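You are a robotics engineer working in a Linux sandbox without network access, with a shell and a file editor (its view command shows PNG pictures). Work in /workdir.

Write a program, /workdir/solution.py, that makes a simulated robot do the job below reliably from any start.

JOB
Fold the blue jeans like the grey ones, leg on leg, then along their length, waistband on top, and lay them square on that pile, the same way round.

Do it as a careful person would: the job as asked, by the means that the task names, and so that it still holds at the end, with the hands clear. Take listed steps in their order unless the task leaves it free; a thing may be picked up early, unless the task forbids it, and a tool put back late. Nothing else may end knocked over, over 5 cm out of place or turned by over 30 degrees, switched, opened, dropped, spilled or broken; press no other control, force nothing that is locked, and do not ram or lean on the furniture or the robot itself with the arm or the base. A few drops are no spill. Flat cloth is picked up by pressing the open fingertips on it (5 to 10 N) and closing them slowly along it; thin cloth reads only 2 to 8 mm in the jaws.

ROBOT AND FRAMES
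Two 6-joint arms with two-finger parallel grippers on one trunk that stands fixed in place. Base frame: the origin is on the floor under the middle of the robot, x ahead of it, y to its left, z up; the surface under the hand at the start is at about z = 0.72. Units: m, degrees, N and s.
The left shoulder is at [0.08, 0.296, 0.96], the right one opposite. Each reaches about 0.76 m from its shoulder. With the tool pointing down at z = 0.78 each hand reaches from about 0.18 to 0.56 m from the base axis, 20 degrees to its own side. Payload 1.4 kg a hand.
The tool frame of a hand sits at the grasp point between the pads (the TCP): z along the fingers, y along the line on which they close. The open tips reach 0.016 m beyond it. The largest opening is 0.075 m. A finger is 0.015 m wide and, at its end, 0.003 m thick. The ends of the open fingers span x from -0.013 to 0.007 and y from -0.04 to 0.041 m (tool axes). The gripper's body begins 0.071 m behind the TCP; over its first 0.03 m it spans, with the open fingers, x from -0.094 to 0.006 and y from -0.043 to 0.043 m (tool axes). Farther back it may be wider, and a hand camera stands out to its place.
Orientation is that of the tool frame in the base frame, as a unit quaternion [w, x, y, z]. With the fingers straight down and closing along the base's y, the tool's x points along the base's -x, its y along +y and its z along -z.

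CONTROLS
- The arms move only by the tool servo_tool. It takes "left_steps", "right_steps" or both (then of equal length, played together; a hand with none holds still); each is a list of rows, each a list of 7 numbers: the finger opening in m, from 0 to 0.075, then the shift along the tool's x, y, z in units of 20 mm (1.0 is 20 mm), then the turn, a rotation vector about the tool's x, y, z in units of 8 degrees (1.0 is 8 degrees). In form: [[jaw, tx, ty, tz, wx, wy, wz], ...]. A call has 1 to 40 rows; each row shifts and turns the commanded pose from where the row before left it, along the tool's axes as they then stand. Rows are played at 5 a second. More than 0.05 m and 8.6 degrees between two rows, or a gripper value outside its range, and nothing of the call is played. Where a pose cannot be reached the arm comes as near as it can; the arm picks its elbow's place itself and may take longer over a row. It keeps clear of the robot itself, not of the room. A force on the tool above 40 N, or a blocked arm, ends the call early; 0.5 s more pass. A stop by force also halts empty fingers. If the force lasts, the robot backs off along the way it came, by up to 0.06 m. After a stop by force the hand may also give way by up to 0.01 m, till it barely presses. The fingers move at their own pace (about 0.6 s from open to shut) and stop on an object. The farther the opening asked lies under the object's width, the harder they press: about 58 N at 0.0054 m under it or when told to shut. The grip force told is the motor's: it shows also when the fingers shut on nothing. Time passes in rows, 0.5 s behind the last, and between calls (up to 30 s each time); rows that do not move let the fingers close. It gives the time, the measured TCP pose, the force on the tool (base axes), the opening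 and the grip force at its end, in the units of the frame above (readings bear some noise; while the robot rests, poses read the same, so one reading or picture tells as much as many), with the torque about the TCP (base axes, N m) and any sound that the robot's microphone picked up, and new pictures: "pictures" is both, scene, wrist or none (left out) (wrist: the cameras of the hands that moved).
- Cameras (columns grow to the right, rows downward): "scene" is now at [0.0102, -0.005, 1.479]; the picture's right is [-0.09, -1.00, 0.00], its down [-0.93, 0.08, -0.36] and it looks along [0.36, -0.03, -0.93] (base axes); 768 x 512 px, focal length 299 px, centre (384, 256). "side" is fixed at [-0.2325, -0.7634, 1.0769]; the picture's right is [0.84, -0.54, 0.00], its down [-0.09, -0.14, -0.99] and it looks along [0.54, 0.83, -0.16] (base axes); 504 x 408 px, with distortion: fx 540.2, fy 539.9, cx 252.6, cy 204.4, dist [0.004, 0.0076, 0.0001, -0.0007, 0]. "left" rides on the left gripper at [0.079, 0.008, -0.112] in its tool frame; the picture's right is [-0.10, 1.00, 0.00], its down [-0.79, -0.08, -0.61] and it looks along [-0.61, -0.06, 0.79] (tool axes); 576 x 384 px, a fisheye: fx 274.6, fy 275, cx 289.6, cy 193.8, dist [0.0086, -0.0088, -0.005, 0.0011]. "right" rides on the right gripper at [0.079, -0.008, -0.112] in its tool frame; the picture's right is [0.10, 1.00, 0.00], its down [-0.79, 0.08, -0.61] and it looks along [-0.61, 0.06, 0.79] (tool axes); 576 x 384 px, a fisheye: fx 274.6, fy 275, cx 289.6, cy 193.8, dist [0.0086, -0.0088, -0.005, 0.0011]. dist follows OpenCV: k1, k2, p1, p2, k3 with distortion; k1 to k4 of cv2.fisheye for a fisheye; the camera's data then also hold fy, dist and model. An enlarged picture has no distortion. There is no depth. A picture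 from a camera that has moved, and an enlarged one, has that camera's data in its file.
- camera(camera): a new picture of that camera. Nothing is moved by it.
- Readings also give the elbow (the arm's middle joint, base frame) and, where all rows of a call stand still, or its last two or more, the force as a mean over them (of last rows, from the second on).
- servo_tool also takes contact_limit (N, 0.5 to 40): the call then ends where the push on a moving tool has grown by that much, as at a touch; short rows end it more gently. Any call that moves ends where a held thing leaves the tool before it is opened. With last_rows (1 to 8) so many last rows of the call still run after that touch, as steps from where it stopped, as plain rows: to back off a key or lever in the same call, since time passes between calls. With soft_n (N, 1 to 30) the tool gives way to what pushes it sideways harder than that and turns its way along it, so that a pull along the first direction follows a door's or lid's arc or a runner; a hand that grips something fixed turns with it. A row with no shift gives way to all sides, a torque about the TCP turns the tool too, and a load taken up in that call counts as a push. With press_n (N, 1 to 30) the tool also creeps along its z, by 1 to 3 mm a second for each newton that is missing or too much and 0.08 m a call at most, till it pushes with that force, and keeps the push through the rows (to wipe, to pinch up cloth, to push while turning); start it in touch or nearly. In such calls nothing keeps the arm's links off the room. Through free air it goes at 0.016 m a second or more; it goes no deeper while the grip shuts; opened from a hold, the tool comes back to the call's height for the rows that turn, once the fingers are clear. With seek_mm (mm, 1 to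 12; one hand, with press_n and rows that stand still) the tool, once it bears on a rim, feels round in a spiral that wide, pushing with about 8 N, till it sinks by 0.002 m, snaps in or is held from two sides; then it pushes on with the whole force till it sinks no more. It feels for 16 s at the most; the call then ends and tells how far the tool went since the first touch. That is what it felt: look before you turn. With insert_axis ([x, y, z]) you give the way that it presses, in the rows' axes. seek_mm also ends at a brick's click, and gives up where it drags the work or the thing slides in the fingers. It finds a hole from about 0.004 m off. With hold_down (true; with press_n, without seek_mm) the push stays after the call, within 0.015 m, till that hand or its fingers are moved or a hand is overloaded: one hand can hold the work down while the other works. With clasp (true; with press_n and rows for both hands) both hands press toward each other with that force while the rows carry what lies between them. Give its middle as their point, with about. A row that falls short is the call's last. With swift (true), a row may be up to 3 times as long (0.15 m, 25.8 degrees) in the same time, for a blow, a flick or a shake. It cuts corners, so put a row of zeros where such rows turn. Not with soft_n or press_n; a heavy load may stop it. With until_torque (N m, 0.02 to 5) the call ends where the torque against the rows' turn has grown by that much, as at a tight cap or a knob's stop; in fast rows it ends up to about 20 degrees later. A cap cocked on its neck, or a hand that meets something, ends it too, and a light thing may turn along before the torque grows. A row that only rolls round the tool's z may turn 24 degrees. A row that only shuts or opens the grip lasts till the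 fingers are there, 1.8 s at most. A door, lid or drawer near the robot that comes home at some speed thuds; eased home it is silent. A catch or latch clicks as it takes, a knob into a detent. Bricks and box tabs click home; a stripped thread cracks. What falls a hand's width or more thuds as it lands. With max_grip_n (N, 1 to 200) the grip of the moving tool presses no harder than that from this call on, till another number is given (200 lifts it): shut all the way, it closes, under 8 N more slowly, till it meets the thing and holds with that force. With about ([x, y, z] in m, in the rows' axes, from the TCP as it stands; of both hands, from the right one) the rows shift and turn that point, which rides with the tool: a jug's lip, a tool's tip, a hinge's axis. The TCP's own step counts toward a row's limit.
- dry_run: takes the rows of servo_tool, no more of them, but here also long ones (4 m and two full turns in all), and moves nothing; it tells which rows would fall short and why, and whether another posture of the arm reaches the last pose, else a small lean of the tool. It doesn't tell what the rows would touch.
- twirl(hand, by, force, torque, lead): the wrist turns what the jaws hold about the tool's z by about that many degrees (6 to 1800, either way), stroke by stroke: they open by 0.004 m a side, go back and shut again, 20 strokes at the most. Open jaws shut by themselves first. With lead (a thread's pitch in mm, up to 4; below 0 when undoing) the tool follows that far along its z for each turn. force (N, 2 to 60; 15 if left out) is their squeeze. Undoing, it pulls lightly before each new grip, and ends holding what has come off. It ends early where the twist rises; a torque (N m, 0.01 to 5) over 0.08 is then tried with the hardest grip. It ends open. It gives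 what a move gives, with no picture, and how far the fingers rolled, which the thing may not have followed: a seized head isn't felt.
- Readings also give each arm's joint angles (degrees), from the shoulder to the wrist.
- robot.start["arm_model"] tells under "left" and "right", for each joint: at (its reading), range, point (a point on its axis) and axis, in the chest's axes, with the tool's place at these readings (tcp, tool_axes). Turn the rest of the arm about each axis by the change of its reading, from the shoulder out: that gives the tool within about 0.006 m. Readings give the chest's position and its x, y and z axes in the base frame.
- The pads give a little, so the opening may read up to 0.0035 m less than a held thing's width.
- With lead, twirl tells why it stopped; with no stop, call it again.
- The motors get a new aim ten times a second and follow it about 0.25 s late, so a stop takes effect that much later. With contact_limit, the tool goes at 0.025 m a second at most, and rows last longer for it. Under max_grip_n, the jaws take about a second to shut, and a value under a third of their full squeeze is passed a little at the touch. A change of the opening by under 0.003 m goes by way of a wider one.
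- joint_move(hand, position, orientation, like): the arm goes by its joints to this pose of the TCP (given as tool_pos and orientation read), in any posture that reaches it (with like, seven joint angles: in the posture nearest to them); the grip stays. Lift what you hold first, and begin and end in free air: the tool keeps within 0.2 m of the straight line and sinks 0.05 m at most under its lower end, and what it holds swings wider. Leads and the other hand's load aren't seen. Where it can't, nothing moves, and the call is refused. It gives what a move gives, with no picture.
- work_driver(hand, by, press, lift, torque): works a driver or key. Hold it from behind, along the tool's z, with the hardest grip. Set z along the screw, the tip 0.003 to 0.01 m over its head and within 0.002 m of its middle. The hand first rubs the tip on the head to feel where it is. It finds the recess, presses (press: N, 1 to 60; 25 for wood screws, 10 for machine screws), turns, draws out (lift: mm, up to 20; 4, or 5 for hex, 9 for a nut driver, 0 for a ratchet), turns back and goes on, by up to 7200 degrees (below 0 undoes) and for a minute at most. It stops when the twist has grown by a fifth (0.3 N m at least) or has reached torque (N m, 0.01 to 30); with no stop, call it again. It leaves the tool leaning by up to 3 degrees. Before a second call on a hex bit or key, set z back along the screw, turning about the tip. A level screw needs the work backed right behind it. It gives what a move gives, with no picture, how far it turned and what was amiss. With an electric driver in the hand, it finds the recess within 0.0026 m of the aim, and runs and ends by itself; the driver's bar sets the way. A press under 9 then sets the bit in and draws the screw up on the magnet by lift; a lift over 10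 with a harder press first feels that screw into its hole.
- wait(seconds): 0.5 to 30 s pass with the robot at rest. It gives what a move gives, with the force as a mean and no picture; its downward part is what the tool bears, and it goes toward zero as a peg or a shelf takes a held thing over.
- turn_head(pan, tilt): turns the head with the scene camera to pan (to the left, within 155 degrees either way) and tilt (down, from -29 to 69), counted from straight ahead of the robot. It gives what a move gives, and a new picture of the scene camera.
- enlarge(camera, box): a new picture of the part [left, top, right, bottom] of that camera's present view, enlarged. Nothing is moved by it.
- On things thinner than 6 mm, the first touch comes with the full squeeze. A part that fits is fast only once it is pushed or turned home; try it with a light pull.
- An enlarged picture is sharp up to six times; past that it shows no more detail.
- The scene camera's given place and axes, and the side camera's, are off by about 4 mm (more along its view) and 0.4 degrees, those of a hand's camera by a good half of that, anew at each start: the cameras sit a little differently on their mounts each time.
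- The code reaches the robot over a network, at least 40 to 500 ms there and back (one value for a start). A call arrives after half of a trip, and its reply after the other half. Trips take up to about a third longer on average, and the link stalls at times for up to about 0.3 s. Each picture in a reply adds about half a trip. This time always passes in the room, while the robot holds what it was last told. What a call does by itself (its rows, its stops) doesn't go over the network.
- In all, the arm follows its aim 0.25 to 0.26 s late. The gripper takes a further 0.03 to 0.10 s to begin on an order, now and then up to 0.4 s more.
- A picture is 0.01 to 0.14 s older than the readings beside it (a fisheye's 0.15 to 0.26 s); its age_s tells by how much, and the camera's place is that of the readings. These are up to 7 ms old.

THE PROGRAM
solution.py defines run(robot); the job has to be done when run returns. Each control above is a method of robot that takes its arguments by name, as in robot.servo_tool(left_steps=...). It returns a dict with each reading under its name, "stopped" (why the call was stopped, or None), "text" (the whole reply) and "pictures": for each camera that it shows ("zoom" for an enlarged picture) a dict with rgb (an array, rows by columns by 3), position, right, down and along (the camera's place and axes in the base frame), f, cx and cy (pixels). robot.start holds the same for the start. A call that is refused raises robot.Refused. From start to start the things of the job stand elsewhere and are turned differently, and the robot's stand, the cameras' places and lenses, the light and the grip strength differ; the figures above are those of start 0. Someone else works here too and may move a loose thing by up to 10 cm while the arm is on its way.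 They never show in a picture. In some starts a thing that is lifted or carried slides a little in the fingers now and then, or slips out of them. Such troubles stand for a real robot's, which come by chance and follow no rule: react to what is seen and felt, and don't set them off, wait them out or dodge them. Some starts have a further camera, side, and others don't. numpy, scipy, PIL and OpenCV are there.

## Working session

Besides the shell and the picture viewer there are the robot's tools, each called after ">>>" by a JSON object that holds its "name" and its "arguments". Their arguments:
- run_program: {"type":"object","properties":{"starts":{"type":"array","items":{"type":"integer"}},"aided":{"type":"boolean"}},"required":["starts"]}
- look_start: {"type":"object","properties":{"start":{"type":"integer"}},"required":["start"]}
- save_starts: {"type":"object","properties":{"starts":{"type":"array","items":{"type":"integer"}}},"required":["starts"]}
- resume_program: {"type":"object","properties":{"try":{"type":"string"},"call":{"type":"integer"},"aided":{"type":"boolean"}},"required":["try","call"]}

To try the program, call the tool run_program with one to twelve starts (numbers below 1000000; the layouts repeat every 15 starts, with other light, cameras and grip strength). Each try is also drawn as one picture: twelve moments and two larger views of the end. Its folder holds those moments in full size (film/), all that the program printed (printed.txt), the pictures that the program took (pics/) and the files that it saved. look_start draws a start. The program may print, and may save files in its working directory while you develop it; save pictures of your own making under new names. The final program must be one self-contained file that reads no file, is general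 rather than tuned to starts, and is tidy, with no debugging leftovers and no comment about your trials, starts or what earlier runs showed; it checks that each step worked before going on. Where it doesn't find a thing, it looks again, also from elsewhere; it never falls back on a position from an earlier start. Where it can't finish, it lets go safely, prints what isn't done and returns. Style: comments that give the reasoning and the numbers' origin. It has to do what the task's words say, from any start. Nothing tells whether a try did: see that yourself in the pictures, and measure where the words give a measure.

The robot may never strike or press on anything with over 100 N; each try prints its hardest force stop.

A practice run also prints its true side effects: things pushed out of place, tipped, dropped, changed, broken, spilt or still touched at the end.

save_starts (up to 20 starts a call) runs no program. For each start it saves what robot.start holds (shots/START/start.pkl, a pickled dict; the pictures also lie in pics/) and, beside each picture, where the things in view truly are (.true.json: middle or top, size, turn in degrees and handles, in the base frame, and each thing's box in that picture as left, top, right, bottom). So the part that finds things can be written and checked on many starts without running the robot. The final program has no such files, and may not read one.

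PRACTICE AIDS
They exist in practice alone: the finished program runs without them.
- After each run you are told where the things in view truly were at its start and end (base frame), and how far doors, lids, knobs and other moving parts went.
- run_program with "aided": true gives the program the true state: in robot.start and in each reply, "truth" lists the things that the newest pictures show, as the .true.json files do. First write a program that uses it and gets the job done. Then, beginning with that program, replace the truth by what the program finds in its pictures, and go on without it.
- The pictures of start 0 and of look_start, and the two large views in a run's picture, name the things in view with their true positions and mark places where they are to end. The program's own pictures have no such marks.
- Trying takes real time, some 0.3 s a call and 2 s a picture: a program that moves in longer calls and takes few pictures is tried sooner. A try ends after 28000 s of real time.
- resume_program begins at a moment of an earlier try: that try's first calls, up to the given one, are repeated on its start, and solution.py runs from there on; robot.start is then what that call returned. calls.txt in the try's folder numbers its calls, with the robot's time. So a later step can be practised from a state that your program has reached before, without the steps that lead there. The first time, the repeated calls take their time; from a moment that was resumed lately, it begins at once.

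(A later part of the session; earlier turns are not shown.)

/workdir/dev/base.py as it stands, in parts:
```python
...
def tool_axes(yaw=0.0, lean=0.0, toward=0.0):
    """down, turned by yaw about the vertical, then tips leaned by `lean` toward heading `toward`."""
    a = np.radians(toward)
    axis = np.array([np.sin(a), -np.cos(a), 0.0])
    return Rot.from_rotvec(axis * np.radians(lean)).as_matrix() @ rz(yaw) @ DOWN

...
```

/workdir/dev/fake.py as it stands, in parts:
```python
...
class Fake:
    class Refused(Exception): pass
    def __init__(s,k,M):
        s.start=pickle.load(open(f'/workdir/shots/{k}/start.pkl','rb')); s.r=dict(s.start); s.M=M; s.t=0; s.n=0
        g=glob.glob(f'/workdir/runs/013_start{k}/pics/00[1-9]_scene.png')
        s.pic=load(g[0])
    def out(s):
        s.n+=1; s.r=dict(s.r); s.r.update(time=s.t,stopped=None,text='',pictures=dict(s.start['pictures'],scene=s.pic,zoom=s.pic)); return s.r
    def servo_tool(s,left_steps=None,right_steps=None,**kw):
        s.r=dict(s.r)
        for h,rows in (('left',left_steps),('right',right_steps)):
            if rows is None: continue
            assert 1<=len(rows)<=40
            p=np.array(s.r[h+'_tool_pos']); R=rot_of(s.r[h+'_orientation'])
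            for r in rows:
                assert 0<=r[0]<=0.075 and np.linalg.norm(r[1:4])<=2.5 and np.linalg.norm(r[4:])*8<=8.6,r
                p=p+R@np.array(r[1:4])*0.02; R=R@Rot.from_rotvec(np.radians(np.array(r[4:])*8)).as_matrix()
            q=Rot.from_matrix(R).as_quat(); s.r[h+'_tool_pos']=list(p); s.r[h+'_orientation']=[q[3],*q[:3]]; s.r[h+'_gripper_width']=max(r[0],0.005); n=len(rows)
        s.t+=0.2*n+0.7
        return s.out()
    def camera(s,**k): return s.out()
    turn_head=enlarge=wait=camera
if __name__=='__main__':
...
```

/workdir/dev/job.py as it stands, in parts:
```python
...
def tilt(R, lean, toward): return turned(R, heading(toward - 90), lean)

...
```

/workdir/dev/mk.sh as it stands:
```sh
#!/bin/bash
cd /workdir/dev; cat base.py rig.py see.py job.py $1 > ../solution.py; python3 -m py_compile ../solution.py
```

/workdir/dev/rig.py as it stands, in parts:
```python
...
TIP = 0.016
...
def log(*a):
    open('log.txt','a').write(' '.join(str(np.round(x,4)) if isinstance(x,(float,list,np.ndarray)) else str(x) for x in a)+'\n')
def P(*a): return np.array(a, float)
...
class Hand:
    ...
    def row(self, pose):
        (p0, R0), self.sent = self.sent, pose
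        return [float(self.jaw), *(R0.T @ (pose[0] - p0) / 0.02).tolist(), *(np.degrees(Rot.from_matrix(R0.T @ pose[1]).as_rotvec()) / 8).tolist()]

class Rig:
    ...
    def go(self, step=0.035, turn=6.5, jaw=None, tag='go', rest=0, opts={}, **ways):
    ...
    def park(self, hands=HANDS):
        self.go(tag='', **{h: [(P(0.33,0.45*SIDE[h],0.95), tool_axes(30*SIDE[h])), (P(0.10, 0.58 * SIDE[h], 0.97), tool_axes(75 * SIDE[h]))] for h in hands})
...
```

View /workdir/start0/pics/000_scene.png

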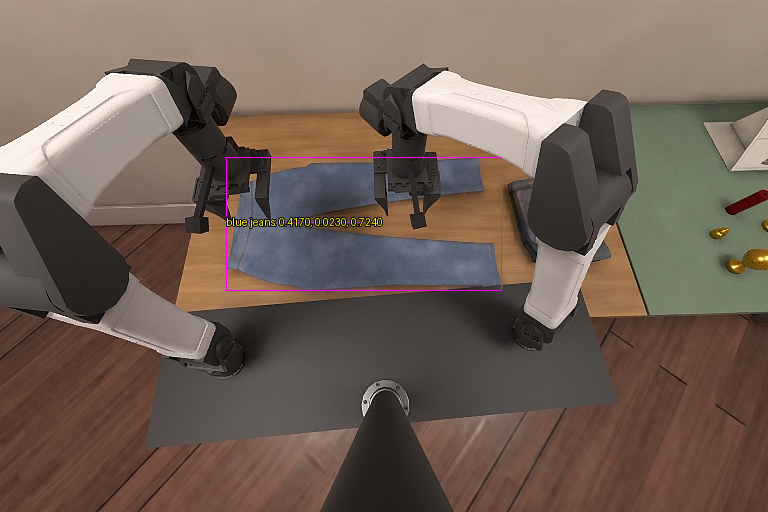

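```bash
cd /workdir; ls runs/014_start0 runs/014_start0/pics runs/014_start0/film; cat dev/seq.py dev/grid.py dev/mont.py dev/td.py dev/util.py; cat runs/014_start0/log.txt | head -80; cat shots/0/pics/000_scene.true.json
```

```text
runs/014_start0:
calls.txt
film
film.png
pics
printed.txt
solution.py

runs/014_start0/film:
00_0s.png
01_6s.png
02_16s.png
03_35s.png
04_42s.png
05_60s.png
06_74s.png
07_91s.png
08_96s.png
09_114s.png
10_130s.png
11_130s.png

runs/014_start0/pics:
000_left.json
000_left.png
000_right.json
000_right.png
000_scene.json
000_scene.png
000_side.json
000_side.png
001_scene.json
001_scene.png
003_scene.json
003_scene.png
004_zoom.json
004_zoom.png
009_left.json
009_left.png
009_right.json
009_right.png
013_left.json
013_left.png
013_right.json
013_right.png
014_left.json
014_left.png
014_right.json
014_right.png
015_left.json
015_left.png
015_right.json
015_right.png
022_scene.json
022_scene.png
023_zoom.json
023_zoom.png
028_right.json
028_right.png
029_right.json
029_right.png
030_right.json
030_right.png
036_scene.json
036_scene.png
037_zoom.json
037_zoom.png
042_left.json
042_left.png
045_left.json
045_left.png
046_left.json
046_left.png
048_left.json
048_left.png
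054_scene.json
054_scene.png
055_zoom.json
055_zoom.png
060_right.json
060_right.png
061_right.json
061_right.png
064_right.json
064_right.png
064_scene.json
064_scene.png
065_right.json
065_right.png
065_scene.json
065_scene.png
070_scene.json
070_scene.png
071_zoom.json
071_zoom.png
# seq.py run [res] [first] : one row per start, one column per look (top-down crops of the scene pictures' zooms)
from util import *
import sys,re,os
R=sys.argv[1]; res=float(sys.argv[2]) if len(sys.argv)>2 else 0.003; first=int(sys.argv[3]) if len(sys.argv)>3 else 1
ds=sorted(glob.glob(f'/workdir/runs/{R}_*'),key=lambda d:int(re.findall(r'start(\d+)',d)[0])); print([os.path.basename(d) for d in ds])
rows=[]
for d in ds:
    ims=[]
    for f in sorted(glob.glob(d+'/pics/*zoom.png'))[first:]:
        p=load(f); b=blueness(p['rgb']); w=np.median(b[b<-0.45]); v,u=np.nonzero(cv2.erode((b>w+0.87).astype(np.uint8),np.ones((7,7))))
        if len(u)==0: u=v=np.array([300])
        r=p['along']+np.outer((u-p['cx'])/p['f'],p['right'])+np.outer((v-p['cy'])/p['f'],p['down'])
        q=p['position']+r*((0.73-p['position'][2])/r[:,2:])
        lo,hi=np.percentile(q,[0.5,99.5],axis=0); c=(lo+hi)/2; hy=(hi[1]-lo[1])/2+0.04
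        a=topdown(p,c[0]-0.2,c[0]+0.2,c[1]-hy,c[1]+hy,0.73,res,grid=0)[:int(0.4/res)-1]
        ims.append(np.clip(a*(125/np.median(a[a>0])) ,0,255).astype(np.uint8)); ims.append(np.full((a.shape[0],3,3),255,np.uint8))
    if ims: rows.append(np.hstack(ims))
W=max(r.shape[1] for r in rows)
Image.fromarray(np.vstack([np.pad(r,((0,3),(0,W-r.shape[1]),(0,0))) for r in rows])).save('/workdir/pics/m.png')
# grid.py run idx cols res [halfx] : the idx-th zoom of each start, top-down, centred on the blue
from util import *
import sys,re,os
R=sys.argv[1]; idx=int(sys.argv[2]); cols=int(sys.argv[3]); res=float(sys.argv[4]); hx=float(sys.argv[5]) if len(sys.argv)>5 else 0.15; hy=float(sys.argv[6]) if len(sys.argv)>6 else 0.39
z=float(sys.argv[7]) if len(sys.argv)>7 else 0.73
ds=sorted(glob.glob(f'/workdir/runs/{R}_*'),key=lambda d:int(re.findall(r'start(\d+)',d)[0]))
ims=[]
for d in ds:
    fs=sorted(glob.glob(d+'/pics/*zoom.png'))
    if not -len(fs)<=idx<len(fs): continue
    p=load(fs[idx]); b=blueness(p['rgb']); w=np.median(b[b<-0.45]); v,u=np.nonzero(cv2.erode((b>w+0.87).astype(np.uint8),np.ones((7,7))))
    r=p['along']+np.outer((u-p['cx'])/p['f'],p['right'])+np.outer((v-p['cy'])/p['f'],p['down'])
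    q=p['position']+r*((z-p['position'][2])/r[:,2:]); c=np.percentile(q,[0.5,99.5],axis=0).mean(0)
    a=topdown(p,c[0]-hx,c[0]+hx,c[1]-hy,c[1]+hy,z,res,grid=0)[:int(2*hx/res)-1,:int(2*hy/res)-1]
    a=np.clip(a*(125/np.median(a[a>0])),0,255).astype(np.uint8); cv2.putText(a,re.findall(r'start(\d+)',d)[0],(a.shape[1]-75,22),0,0.6,(255,255,255),2); ims.append(np.pad(a,((0,2),(0,2),(0,0))))
while len(ims)%cols: ims.append(ims[0]*0)
Image.fromarray(np.vstack([np.hstack(ims[i:i+cols]) for i in range(0,len(ims),cols)])).save('/workdir/pics/m.png')
import sys
from PIL import Image
def mont(files,out,cols=2,scale=1.0):
    ims=[Image.open(f).convert('RGB') for f in files]
    ims=[i.resize((int(768*scale),int(768*scale*i.height/i.width)),Image.LANCZOS) for i in ims]
    w=max(i.width for i in ims);h=max(i.height for i in ims)
    W=Image.new('RGB',(w*cols,h*((len(ims)+cols-1)//cols)))
    for k,i in enumerate(ims): W.paste(i,((k%cols)*w,(k//cols)*h))
    W.save(out)
if __name__=='__main__':
    mont(sys.argv[3:],'/workdir/pics/m.png',int(sys.argv[1]),float(sys.argv[2]))
from util import *
import sys
def td(files,box=(0.18,0.68,-0.28,0.55),z=0.728,res=0.001,cols=1,gain=1.4):
    ims=[]
    for k,f in enumerate(files):
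        a=topdown(load(f),*box,z,res); a=np.clip(a*gain,0,255).astype(np.uint8); ims.append(a)
    while len(ims)%cols: ims.append(ims[0]*0)
    Image.fromarray(np.vstack([np.hstack(ims[i:i+cols]) for i in range(0,len(ims),cols)])).save('/workdir/pics/m.png')
if __name__=='__main__':
    td(sys.argv[1:])
from base import *
import json,glob
from PIL import Image
np.set_printoptions(precision=4,suppress=True,linewidth=200)
def load(f):
    f=f.replace('.png','')
    d=json.load(open(f+'.json'))
    for k in ('position','right','down','along'): d[k]=np.array(d[k])
    d['rgb']=np.array(Image.open(f+'.png').convert('RGB'))
    return d
def topdown(pic,x0,x1,y0,y1,z,res=0.001,grid=0.05):
    X,Y=np.meshgrid(np.arange(x1,x0,-res),np.arange(y1,y0,-res),indexing='ij')
    uv=project(pic,np.stack([X,Y,np.full_like(X,z)],-1)).astype(np.float32)-0.5
    im=cv2.remap(pic['rgb'],uv[...,0],uv[...,1],cv2.INTER_CUBIC)
    if grid:
        for x in np.arange(np.ceil(x0/grid)*grid,x1,grid):
            for y in np.arange(np.ceil(y0/grid)*grid,y1,grid):
                cv2.circle(im,(int(round((y1-y)/res)),int(round((x1-x)/res))),1,(255,255,0),-1)
        for x in np.arange(np.ceil(x0/0.1)*0.1,x1,0.1): cv2.putText(im,'%.1f'%x,(0,int((x1-x)/res)+4),0,0.4,(255,255,0))
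        for y in np.arange(np.ceil(y0/0.1)*0.1,y1,0.1): cv2.putText(im,'%.1f'%y,(int((y1-y)/res)-12,12),0,0.4,(255,255,0))
    return im
{"time_s": 0.0, "things": [{"name": "blue jeans", "centre": [0.417, 0.023, 0.724], "corners": [[0.301, 0.391, 0.732], [0.194, -0.32, 0.729], [0.599, -0.343, 0.729], [0.577, 0.376, 0.728]], "top_z": 0.739, "box": [226, 157, 501, 290]}]}cat: runs/014_start0/log.txt: No such file or directory
```

```bash
cd /workdir/dev; python3 mont.py 2 0.85 ../runs/014_start0/pics/{023,037,055,071}_zoom.png; cat ../runs/014_start0/printed.txt | tail -30; ls ../runs/013_start0/pics
```

```text
  w [0.0013, 0.0053]
  w before release [0.0005, 0.0052]
hems 0.716 -94.8
  edge [-0.001] [13.3] [np.float64(0.727)]
  w [0.0037]
   TEXT ["right hand out of reach, approached as far as the arm can: row 23 (row 23: the arm would meet the robot's body; short by 0.007 m and 2.0 degrees)"]
  w before release [0.0034]
   !! ik miss right [0.2718 0.0483 0.8029] 0.0174 [ 60.  63.  49.  83. 105.  69.]
   !! ik miss right [0.2723 0.0532 0.8179] 0.0461 [ 60.  64.  43.  83. 105.  69.]
waist 0.534 -93.6
  edge [0.013] [9.3] [np.float64(0.722)]
  edge [0.002] [8.7] [np.float64(0.723)]
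  w [0.0035]
  w before release [0.0042]
   !! ik miss left [ 0.3354 -0.1414  0.7647] 0.0176 [ 68.  83.  20.  81. 133.  73.]
   !! ik miss left [ 0.3351 -0.1464  0.7797] 0.0279 [ 69.  77.  27.  78. 133.  73.]
   !! ik miss left [ 0.3348 -0.1514  0.7947] 0.0332 [ 69.  76.  27.  77. 133.  73.]
carry 0.272 0.217
  edge [-0.] [19.8] [np.float64(0.734)]
  w [0.0077]
lift   t=107.0 R [0.317 0.069 1.016] err [ -8.  -2. -25.] [-6.  1. -1.] F [0.1, 1.0, -4.0] w 0.0072 
   unreachable right [ 0.258 -0.507  1.032]
over   t=113.7 R [ 0.231 -0.49   1.017] err [-27.  17. -15.] [  8.  -6. -10.] F [0.3, 0.1, -0.1] w 0.0074 
   unreachable right [ 0.278 -0.507  0.982]
   unreachable right [ 0.304 -0.507  0.949]
   unreachable right [ 0.363 -0.507  0.888]
   unreachable right [ 0.414 -0.507  0.829]
   unreachable right [ 0.446 -0.507  0.789]
laid   t=119.1 R [ 0.43  -0.517  0.801] err [-16. -10.  12.] [-2.  0. -3.] F [-6.6, -0.2, 5.7] w 0.0073 
  w before release [0.0073]
000_left.json
000_left.png
000_right.json
000_right.png
000_scene.json
000_scene.png
000_side.json
000_side.png
002_scene.json
002_scene.png
003_zoom.json
003_zoom.png
004_zoom.json
004_zoom.png
```

View /workdir/pics/m.png

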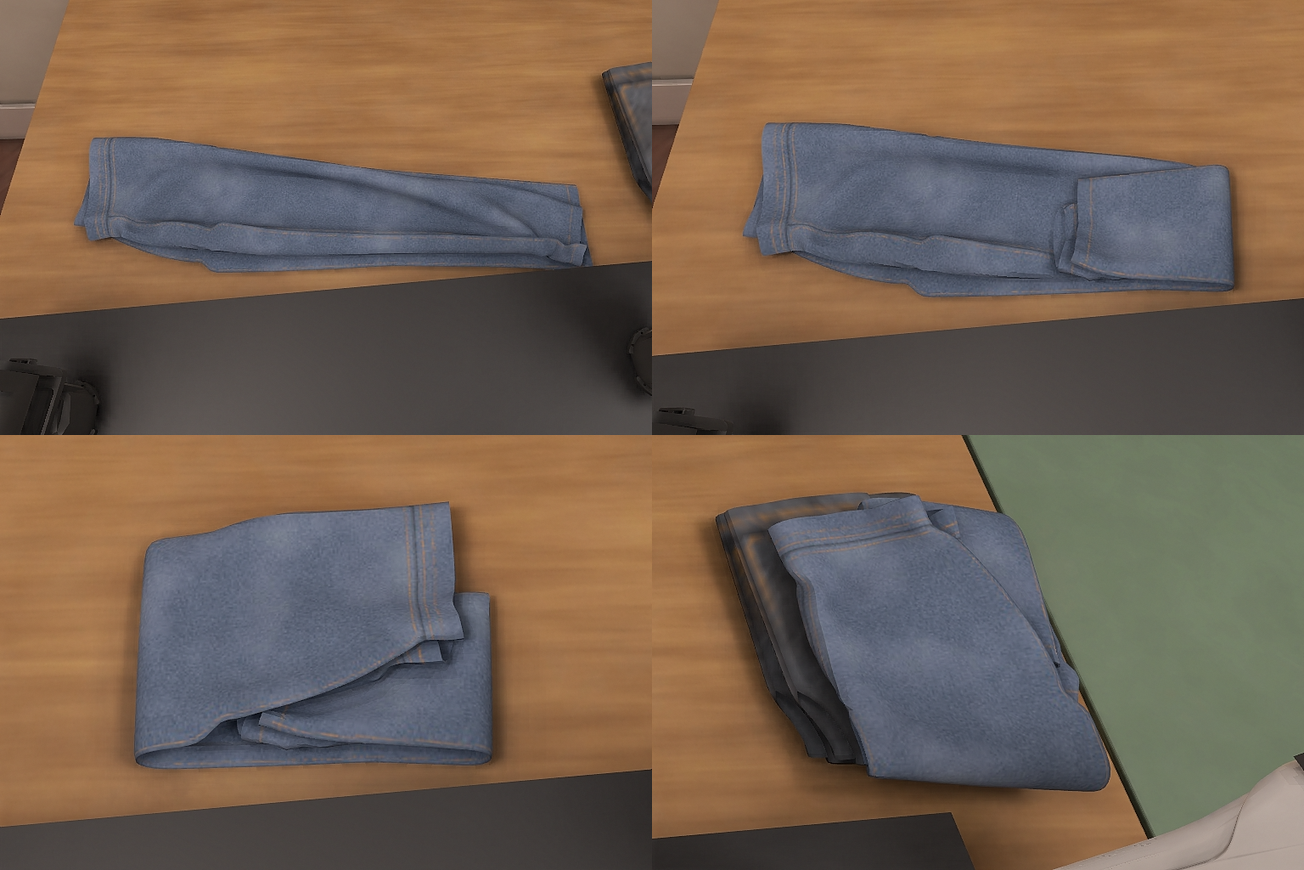

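```bash
cd /workdir/dev; python3 mont.py 3 0.65 ../runs/013_start{0,1,5,9,11,13}/pics/004_zoom.png; cat ../runs/013_start0/pics/004_zoom.json; ls ../runs/018_start0; tail -5 ../runs/018_start0/printed.txt
```

```text
{"position": [0.021, -0.0059, 1.4885], "right": [-0.0874, -0.9962, 0.0], "down": [-0.8629, 0.0757, -0.4997], "along": [0.4978, -0.0437, -0.8662], "f": 749.1, "cx": -95.1, "cy": 253.5, "age_s": 0.044}calls.txt
film
film.png
log.txt
pics
printed.txt
solution.py
```

View /workdir/pics/m.png

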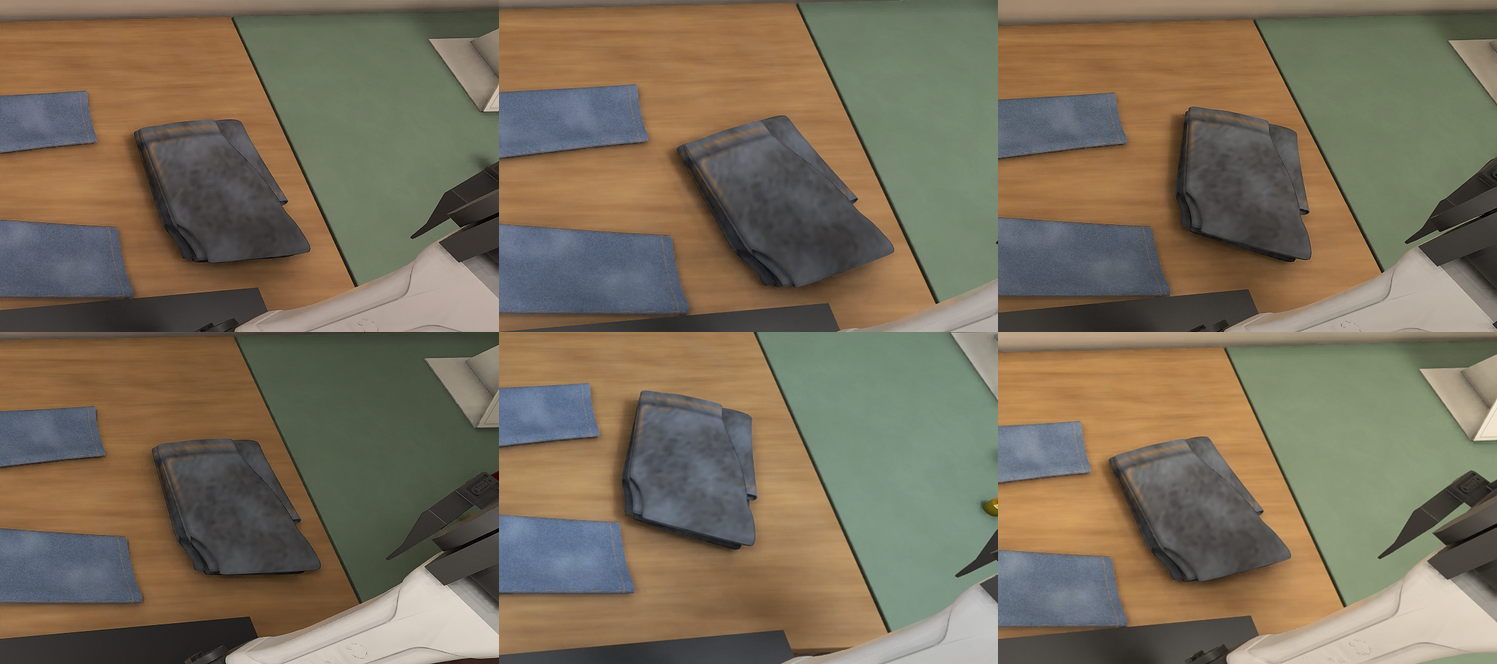

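```bash
cd /workdir/dev; cat pinchstat.py; cat handcal.py | head -50; ls ../runs/018_start0/pics | head -20; python3 - <<'E'
import glob,numpy as np,re
for d in sorted(glob.glob('/workdir/runs/018_*'),key=lambda d:int(re.findall(r'start(\d+)',d)[0])):
    L=[l.split() for l in open(d+'/log.txt') if l.startswith('T ')]
    for h in 'LR'.lower():
        r=[(int(l[7]),float(l[10]),float(l[12])>=0.002) for l in L if l[2]==h and l[1]!='0']
        print(d[-7:],h,' '.join('%+d:%+.2f%s'%(a,b,'.' if c else 'X') for a,b,c in sorted(r)))
E
```

```text
import glob,re,numpy as np,sys
D=[]
for d in glob.glob('/workdir/runs/%s_*'%sys.argv[1]):
    s=int(re.findall(r'start(\d+)',d)[0])
    for l in open(d+'/log.txt'):
        a=l.split()
        if a[0]=='T' and a[1]!='0': D.append([s,int(a[1]),a[2]=='r']+list(map(float,a[3:])))
D=np.array(D); n='start k right jaw speed wig f roll e F tq w w2'.split(); C={k:D[:,i] for i,k in enumerate(n)}
ok=C['w2']>=0.002
C['ins']=np.digitize(C['e'],[0.003,0.007,0.011,0.015]); C['Fb']=np.digitize(C['F'],[6,9,12,15,18])
print(len(D),ok.mean())
for k in 'start jaw speed wig f roll ins Fb'.split():
    for hand in (0,1):
        print(k,'LR'[hand],' '.join('%g:%d/%d(%.1f)'%(v,ok[m].sum(),m.sum(),1000*np.median(C['w2'][m])) for v in np.unique(C[k]) for m in [(C[k]==v)&(C['right']==hand)] if m.any()))
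print('f x ins'); 
for f in np.unique(C['f']): print(f,' '.join('%d/%d'%(ok[m].sum(),m.sum()) for i in range(5) for m in [(C['f']==f)&(C['ins']==i)]), 'F %.1f'%np.median(C['F'][C['f']==f]))
from util import *
import pickle
from scipy.spatial import cKDTree
from scipy.ndimage import map_coordinates
def chroma(rgb):
    f=cv2.GaussianBlur(rgb.astype(np.float32),(0,0),0.8)+2
    return np.log(f[...,2]/f[...,0])
# template
z=load('../runs/004_start4/pics/005_zoom')
res=0.001
a=topdown(z,0.2,0.68,-0.28,0.55,0.726,res,0)
m=(chroma(a)>-0.1).astype(np.uint8)
c=max(cv2.findContours(m,cv2.RETR_EXTERNAL,cv2.CHAIN_APPROX_NONE)[0],key=len)[:,0]
T=np.c_[0.68-c[:,1]*res,0.55-c[:,0]*res]
meas=np.array([(0.340,0.5),(0.238,-0.211),(0.645,-0.232),(0.613,0.485)]);tru=np.array([[0.336,0.497],[0.229,-0.214],[0.634,-0.237],[0.612,0.482]])
H=cv2.getPerspectiveTransform(meas.astype('f'),tru.astype('f'))
T=cv2.perspectiveTransform(T[None].astype('f'),H)[0]-[0.452,0.129]
np.save('template.npy',T)
def rays(pic,uv):
    x=(uv[:,0]-pic['cx'])/pic['f'];y=(uv[:,1]-pic['cy'])/pic['fy']
    rd=np.hypot(x,y)+1e-9;th=rd.copy();k=pic['dist']
    for _ in range(6): th=rd/(1+k[0]*th**2+k[1]*th**4+k[2]*th**6+k[3]*th**8)
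    s=np.sin(th)/rd
    return np.outer(x*s,pic['right'])+np.outer(y*s,pic['down'])+np.outer(np.cos(th),pic['along'])
if __name__=='__main__':
  for s,cen in ((4,(0.452,0.129)),(6,(0.452,-0.012)),(8,(0.523,0.059))):
    _,log=pickle.load(open(f'../runs/006_start{s}/log.pkl','rb'))
    for h in HANDS:
        fs=sorted(glob.glob(f'../runs/006_start{s}/pics/*_{h}.png'))
        for k,f in enumerate(fs):
            pic=load(f)
            st=pickle.load(open(f'../shots/{s}/start.pkl','rb'))
            r=st if k==0 else log[(k-1)*7][2]
            tcp=np.array(r[h+'_tool_pos']);R=rot_of(r[h+'_orientation'])
            ch=chroma(pic['rgb']); br=pic['rgb'].max(2)
            blue=(ch>0.08)&(br>50); wood=(ch<-0.45)&(br>60)
            k5=np.ones((5,5),np.uint8)
            mid=(ch>-0.25).astype(np.uint8)
            edge=(mid-cv2.erode(mid,np.ones((3,3),np.uint8))>0)&(cv2.dilate(blue.astype(np.uint8),k5)>0)&(cv2.dilate(wood.astype(np.uint8),k5)>0)
            v,u=np.nonzero(edge); d=rays(pic,np.c_[u,v]+0.5)
            if len(u)<150: continue
            tree=cKDTree(T+cen)
            def resid(x):
                Q=Rot.from_rotvec(x[:3]).as_matrix(); o=tcp+x[3:]+Q@(pic['position']-tcp); dd=d@Q.T
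                l=(0.726-o[2])/np.minimum(dd[:,2],-0.05)
                return np.r_[tree.query((o+dd*l[:,None])[:,:2])[0]*(-dd[:,2])/l*0.2,x[3:]*0.2]
            x=np.zeros(6)
            for fsn in (0.02,0.005,0.001): x=least_squares(resid,x,loss='soft_l1',f_scale=fsn,x_scale=0.01).x
            print(s,h,k,len(u),'rot(base)',np.degrees(x[:3]).round(1),'rot(tool)',np.degrees(R.T@x[:3]).round(1),'dp',(x[3:]*1000).round(1),'res %.1f'%(1000*np.median(resid(x))),np.round(r[h+'_joint angles']))
000_left.json
000_left.png
000_right.json
000_right.png
000_scene.json
000_scene.png
000_side.json
000_side.png
001_scene.json
001_scene.png
003_scene.json
003_scene.png
007_left.json
007_left.png
007_right.json
007_right.png
008_left.json
008_left.png
008_right.json
008_right.png
_start0 l -5:+0.27X -5:+0.33X -5:+0.33X -5:+0.38. -5:+0.47X +0:+0.06X +0:+0.16. +0:+0.22. +0:+0.41X +5:-0.45. +5:-0.28. +5:-0.21X
_start0 r -5:+0.09X -5:+0.31. -5:+0.49. +0:-0.31. +0:-0.20. +0:-0.16. +0:-0.09. +0:-0.07. +0:-0.00. +0:+0.05. +5:-0.34. +5:-0.28.
_start1 l -5:+0.10X -5:+0.18X -5:+0.26X -5:+0.31X +0:+0.05X +0:+0.18. +0:+0.20. +0:+0.28. +0:+0.40. +5:-0.17. +5:-0.15. +5:-0.14.
_start1 r -5:+0.17. -5:+0.19. -5:+0.49. -5:+0.51. +0:+0.15. +0:+0.17. +0:+0.18. +0:+0.18. +0:+0.24. +5:-0.29. +5:-0.21X +5:-0.14X
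_start3 l -5:+0.15. -5:+0.25. -5:+0.32. -5:+0.49. -5:+0.50. -5:+0.60. +0:+0.19. +0:+0.24. +0:+0.25. +0:+0.36. +0:+0.57. +5:-0.14.
_start3 r -5:+0.23X -5:+0.35. -5:+0.43. -5:+0.44. +0:-0.21X +0:-0.16X +0:+0.06. +0:+0.10. +0:+0.16. +0:+0.21. +0:+0.30. +5:-0.31X
_start4 l -5:+0.26X +0:+0.04. +0:+0.12X +0:+0.18X +0:+0.18. +0:+0.18. +0:+0.24. +0:+0.27. +0:+0.33. +0:+0.36. +5:-0.33. +5:-0.18.
_start4 r -5:+0.08. -5:+0.08. -5:+0.15. -5:+0.19. -5:+0.21. +0:-0.38. +0:-0.14. +0:-0.13. +0:-0.13. +0:-0.10. +0:-0.05. +5:-0.23.
_start5 l -5:+0.30. -5:+0.39. -5:+0.39. +0:-0.11. +0:-0.05. +0:+0.03X +0:+0.21. +0:+0.23. +0:+0.27. +0:+0.28. +0:+0.39. +0:+0.42.
_start5 r -5:+0.13. -5:+0.19. -5:+0.21. +0:-0.16. +0:-0.15. +0:-0.13. +0:-0.05. +0:-0.03. +0:+0.00. +5:-0.18. +5:-0.14X +5:-0.09.
_start6 l -5:+0.19. -5:+0.20. -5:+0.25. +0:-0.10. +0:-0.09. +0:-0.07. +0:+0.07. +0:+0.10. +0:+0.14. +5:-0.20. +5:-0.14. +5:-0.00.
_start6 r -5:+0.33. -5:+0.51. +0:-0.26. +0:-0.17. +0:-0.10. +0:-0.08. +0:-0.02. +0:+0.03. +0:+0.04. +0:+0.04. +0:+0.04. +0:+0.05.
_start8 l -5:+0.01X -5:+0.18X -5:+0.22X -5:+0.37. -5:+0.38X +0:+0.27. +0:+0.35X +0:+0.37X +0:+0.42X +0:+0.50X +5:-0.14. +5:+0.08X
_start8 r -5:+0.15. +0:-0.19. +0:-0.16. +0:-0.09. +0:-0.06X +0:-0.05X +0:-0.05. +0:-0.04X +0:+0.02. +5:-0.17. +5:-0.15. +5:-0.10X
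_start9 l -5:+0.13. -5:+0.17. +0:+0.03. +0:+0.09. +0:+0.10. +0:+0.13. +0:+0.17. +0:+0.20. +0:+0.25. +0:+0.37. +5:-0.21. +5:+0.22.
_start9 r -5:+0.24. -5:+0.27. -5:+0.29. -5:+0.32X +0:-0.09X +0:+0.12. +0:+0.13. +0:+0.14. +0:+0.17. +0:+0.32. +5:-0.40X +5:-0.22.
start10 l -5:+0.14X -5:+0.18X -5:+0.22X -5:+0.22X -5:+0.38X -5:+0.43X +0:-0.03. +0:+0.08X +0:+0.13. +0:+0.19. +0:+0.35. +5:-0.29X
start10 r -5:+0.09. -5:+0.14. -5:+0.39. -5:+0.44. +0:-0.40. +0:-0.26. +0:-0.25. +0:-0.10. +0:-0.06. +0:-0.04. +0:-0.04. +0:+0.00.
start11 l -5:+0.21X -5:+0.22. -5:+0.39. +0:-0.10. +0:+0.04X +0:+0.07. +0:+0.08. +0:+0.29X +5:-0.31. +5:-0.31. +5:-0.22. +5:-0.15.
start11 r -5:+0.21. -5:+0.52. +0:-0.17. +0:-0.08. +0:-0.04. +0:+0.07. +0:+0.08. +0:+0.10. +0:+0.22. +5:-0.28. +5:-0.25. +5:-0.14.
start12 l -5:+0.10. -5:+0.17. -5:+0.31. +0:+0.17. +0:+0.21. +0:+0.22. +0:+0.29. +0:+0.35. +0:+0.40. +5:-0.49. +5:-0.26. +5:-0.05.
start12 r -5:+0.33. -5:+0.46. +0:-0.09. +0:-0.05. +0:+0.04. +0:+0.10. +0:+0.17. +0:+0.23. +0:+0.36. +5:-0.38. +5:-0.22. +5:-0.16.
start13 l -5:+0.15X -5:+0.22. -5:+0.26. -5:+0.27X -5:+0.33. +0:-0.01. +0:+0.04. +0:+0.10. +0:+0.41. +5:-0.41. +5:-0.17. +5:-0.10.
start13 r -5:+0.16. -5:+0.17. -5:+0.24. +0:+0.02. +0:+0.08. +0:+0.14. +0:+0.21. +0:+0.25. +0:+0.31. +5:-0.34. +5:-0.25. +5:-0.12.
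```

```bash
cd /workdir/dev; python3 mont.py 2 0.8 $(ls ../runs/018_start0/pics/*_left.png | sed -n 2p) $(ls ../runs/018_start0/pics/*_right.png | sed -n 2p) $(ls ../runs/018_start8/pics/*_left.png | sed -n 2p) $(ls ../runs/018_start8/pics/*_right.png | sed -n 2p)
```

```text
(no output)
```

View /workdir/pics/m.png

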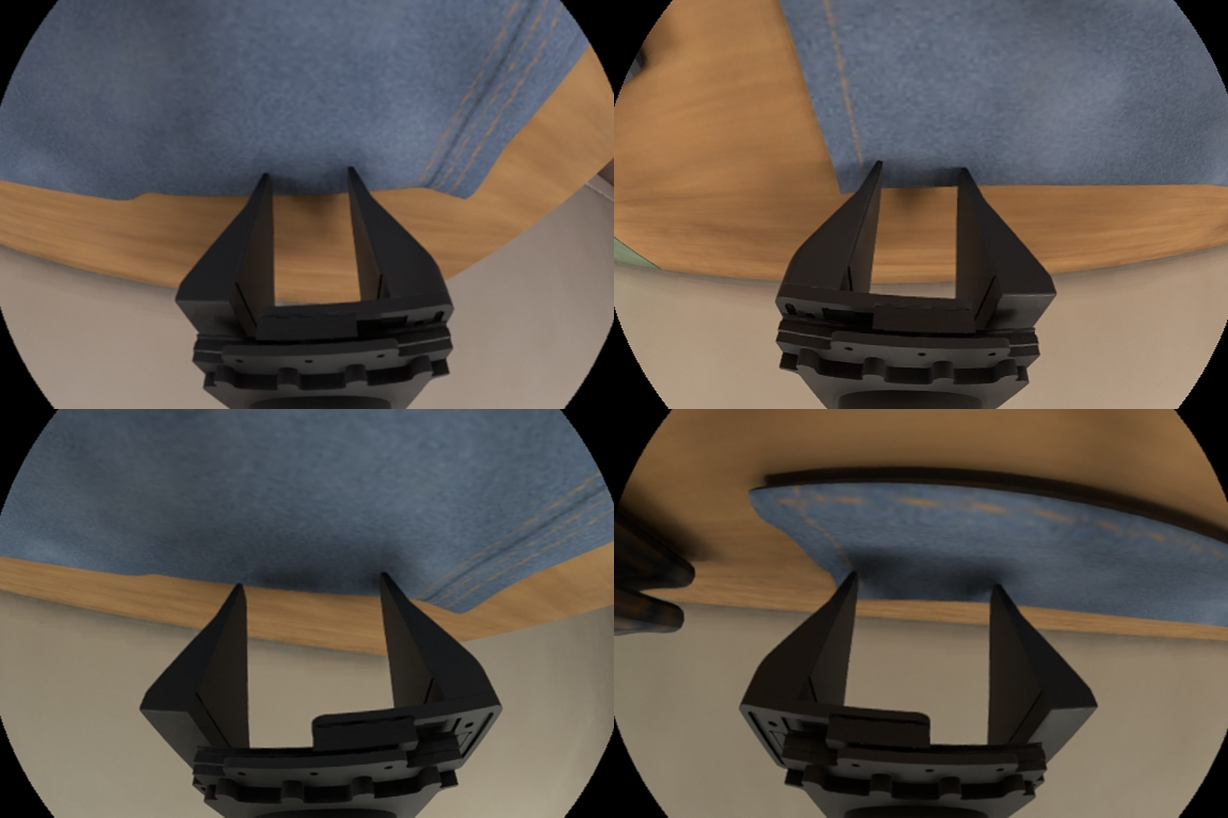

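```bash
cd /workdir/dev; cat > exp14.py <<'E'
def run(robot):
    g=Rig(robot); g.park(['left']); g.go(right=(P(0.35,-0.3,0.85),tool_axes()),tag='')
    hand=g.hand['right']; s0=hand.sent
    for x in (0.24,0.27,0.30,0.34):
        for pitch in (0,-15):
            for roll in (-20,0,15,30):
                hand.sent=s0; R=tilt(tilt(tool_axes(-3),pitch,0),roll,90); ys=np.arange(-0.3,0.29,0.02)
                rows=[hand.row((P(x,y,0.735)-TIP*R[:,2],R)) for y in ys]
                r=robot.dry_run(right_steps=rows); log(x,pitch,roll,r['text'][:330].replace('\n',' | '))
E
./mk.sh exp14.py; sed -i 's/turn_head=enlarge=wait=camera/turn_head=enlarge=wait=dry_run=camera/' fake.py; python3 fake.py 0
```

```text
start 0 time 6 calls 34
```

>>> {"name": "run_program", "arguments": {"starts": [0], "aided": true}}

```text
start 0: the program ran to its end; ended at 8 s after 34 calls; force stops 0; side effects: none; picture: runs/019_start0/film.png
truly, at the start (base frame, m): blue jeans middle [0.417, 0.023, 0.724]
truly, at the end (base frame, m): blue jeans middle [0.417, 0.023, 0.724]; folded grey jeans middle [0.358, -0.507, 0.76], turned -88.0 degrees; folded grey jeans middle [0.366, -0.505, 0.733], turned -91.0 degrees
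```

```bash
cd /workdir; cut -c1-260 runs/019_start0/log.txt
```

```text
0.24 0 -20 right hand would fall short: row 1, 2, 3, 4, 5, 6, 7, 8, 9, 10, 11, 12, 13, 14, 15, 16, 17, 18, 19, 20, 21, 22, 23, 24, 25, 26, 27, 28, 29, 30 (row 1: the arm would meet the robot's body; short by 0.014 m and 2.0 degrees; no clear posture reaches th
0.24 0 0 right hand would fall short: row 1, 2, 3, 4, 5, 6, 7, 8, 9, 10, 11, 13, 16, 17, 18, 19, 20, 21, 22, 25, 26, 27, 28, 29, 30 (row 1: the arm would meet the robot's body; short by 0.003 m and 0.0 degrees; no clear posture reaches the last pose from here)
0.24 0 15 right hand would fall short: row 1, 2, 3, 4, 5, 6, 7, 8, 9, 10, 11, 12, 13, 14, 15, 16, 17, 18, 19, 20, 21, 22, 23, 24, 25, 26, 27, 28, 29, 30 (row 1: the arm would meet the robot's body; short by 0.011 m and 1.0 degrees; no clear posture reaches the
0.24 0 30 right hand would fall short: row 1, 2, 3, 4, 5, 6, 7, 8, 9, 10, 11, 12, 13, 14, 15, 16, 17, 18, 19, 20, 21, 22, 23, 24, 25, 26, 27, 28, 29, 30 (row 1: the arm would meet the robot's body; short by 0.021 m and 4.0 degrees; no clear posture reaches the
0.24 -15 -20 right hand would fall short: row 20, 21, 22, 23, 24, 25, 26, 27, 28, 29, 30 (row 20: joint 4 at its end (1 is at the shoulder); short by 0.02 m and 0.0 degrees; no clear posture reaches the last pose from here)
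0.24 -15 0 right hand would fall short: row 24, 25, 26, 27, 28, 29, 30 (row 24: joint 4 at its end (1 is at the shoulder); short by 0.006 m and 0.0 degrees; no clear posture reaches the last pose from here)
0.24 -15 15 right hand would fall short: row 28, 29, 30 (row 28: the arm can't take that pose from this posture; short by 0.022 m and 0.0 degrees; no clear posture reaches the last pose from here; it does with the tool turned by [29.0, 1.0, -8.0] degrees about
0.24 -15 30 right hand would fall short: row 30 (row 30: the arm is stretched; short by 0.003 m and 0.0 degrees; no clear posture reaches the last pose from here; it does with the tool turned by [14.0, 1.0, -4.0] degrees about the base axes)
0.27 0 -20 right hand would fall short: row 21, 22, 23, 24, 25, 26, 27, 28, 29, 30 (row 21: joint 4 at its end (1 is at the shoulder); short by 0.019 m and 0.0 degrees; no clear posture reaches the last pose from here)
0.27 0 0 right hand would fall short: row 25, 26, 27, 28, 29, 30 (row 25: the arm can't take that pose from this posture; short by 0.007 m and 0.0 degrees; no clear posture reaches the last pose from here)
0.27 0 15 right hand would fall short: row 29, 30 (row 29: the arm can't take that pose from this posture; short by 0.02 m and 0.0 degrees; no clear posture reaches the last pose from here; it does with the tool turned by [30.0, -1.0, 0.0] degrees about the ba
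0.27 0 30 every row is in reach
0.27 -15 -20 right hand would fall short: row 19, 20, 21, 22, 23, 24, 25, 26, 27, 28, 29, 30 (row 19: joint 4 at its end (1 is at the shoulder); short by 0.02 m and 0.0 degrees; no clear posture reaches the last pose from here)
0.27 -15 0 right hand would fall short: row 23, 24, 25, 26, 27, 28, 29, 30 (row 23: joint 4 at its end (1 is at the shoulder); short by 0.007 m and 0.0 degrees; no clear posture reaches the last pose from here)
0.27 -15 15 right hand would fall short: row 26, 27, 28, 29, 30 (row 26: the arm can't take that pose from this posture; short by 0.004 m and 0.0 degrees; no clear posture reaches the last pose from here)
0.27 -15 30 right hand would fall short: row 29, 30 (row 29: the arm is stretched; short by 0.003 m and 0.0 degrees; no clear posture reaches the last pose from here; it does with the tool turned by [10.0, -8.0, -8.0] degrees about the base axes)
0.3 0 -20 right hand would fall short: row 20, 21, 22, 23, 24, 25, 26, 27, 28, 29, 30 (row 20: joint 4 at its end (1 is at the shoulder); short by 0.014 m and 0.0 degrees; no clear posture reaches the last pose from here)
0.3 0 0 right hand would fall short: row 24, 25, 26, 27, 28, 29, 30 (row 24: the arm can't take that pose from this posture; short by 0.004 m and 0.0 degrees; no clear posture reaches the last pose from here)
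0.3 0 15 right hand would fall short: row 28, 29, 30 (row 28: the arm can't take that pose from this posture; short by 0.016 m and 0.0 degrees; no clear posture reaches the last pose from here; it does with the tool turned by [30.0, -1.0, 0.0] degrees about th
0.3 0 30 every row is in reach
0.3 -15 -20 right hand would fall short: row 17, 18, 19, 20, 21, 22, 23, 24, 25, 26, 27, 28, 29, 30 (row 17: joint 4 at its end (1 is at the shoulder); short by 0.006 m and 0.0 degrees; no clear posture reaches the last pose from here)
0.3 -15 0 right hand would fall short: row 22, 23, 24, 25, 26, 27, 28, 29, 30 (row 22: joint 4 at its end (1 is at the shoulder); short by 0.01 m and 0.0 degrees; no clear posture reaches the last pose from here)
0.3 -15 15 right hand would fall short: row 25, 26, 27, 28, 29, 30 (row 25: the arm can't take that pose from this posture; short by 0.008 m and 0.0 degrees; no clear posture reaches the last pose from here)
0.3 -15 30 right hand would fall short: row 28, 29, 30 (row 28: the arm is stretched; short by 0.007 m and 0.0 degrees; no clear posture reaches the last pose from here; it does with the tool turned by [29.0, 3.0, -8.0] degrees about the base axes)
0.34 0 -20 right hand would fall short: row 19, 20, 21, 22, 23, 24, 25, 26, 27, 28, 29, 30 (row 19: joint 4 at its end (1 is at the shoulder); short by 0.02 m and 0.0 degrees; no clear posture reaches the last pose from here)
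0.34 0 0 right hand would fall short: row 23, 24, 25, 26, 27, 28, 29, 30 (row 23: the arm can't take that pose from this posture; short by 0.012 m and 0.0 degrees; no clear posture reaches the last pose from here)
0.34 0 15 right hand would fall short: row 26, 27, 28, 29, 30 (row 26: the arm can't take that pose from this posture; short by 0.004 m and 0.0 degrees; no clear posture reaches the last pose from here; it does with the tool turned by [20.0, -22.0, -6.0] degre
0.34 0 30 right hand would fall short: row 30 (row 30: the arm is stretched; short by 0.019 m and 0.0 degrees; no clear posture reaches the last pose from here; it does with the tool turned by [10.0, -10.0, -6.0] degrees about the base axes)
0.34 -15 -20 right hand would fall short: row 15, 16, 17, 18, 19, 20, 21, 22, 23, 24, 25, 26, 27, 28, 29, 30 (row 15: joint 4 at its end (1 is at the shoulder); short by 0.008 m and 0.0 degrees; no clear posture reaches the last pose from here)
0.34 -15 0 right hand would fall short: row 20, 21, 22, 23, 24, 25, 26, 27, 28, 29, 30 (row 20: joint 4 at its end (1 is at the shoulder); short by 0.007 m and 0.0 degrees; no clear posture reaches the last pose from here)
0.34 -15 15 right hand would fall short: row 23, 24, 25, 26, 27, 28, 29, 30 (row 23: the arm can't take that pose from this posture; short by 0.006 m and 0.0 degrees; no clear posture reaches the last pose from here)
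0.34 -15 30 right hand would fall short: row 27, 28, 29, 30 (row 27: the arm can't take that pose from this posture; short by 0.022 m and 0.0 degrees; no clear posture reaches the last pose from here; it does with the tool turned by [19.0, -17.0, -16.0] degree
```

```bash
cd /workdir/dev; python3 - <<'E'
from PIL import Image
d='/workdir/runs/014_start0/pics/'
ims=[Image.open(d+'064_scene.png').crop((384,60,768,316)).resize((576,384),Image.LANCZOS),Image.open(d+'065_scene.png').crop((384,60,768,316)).resize((576,384),Image.LANCZOS),Image.open(d+'060_right.png'),Image.open(d+'065_right.png')]
W=Image.new('RGB',(1152,768))
for k,i in enumerate(ims): W.paste(i,(k%2*576,k//2*384))
W.save('/workdir/pics/m.png')
E
```

```text
(no output)
```

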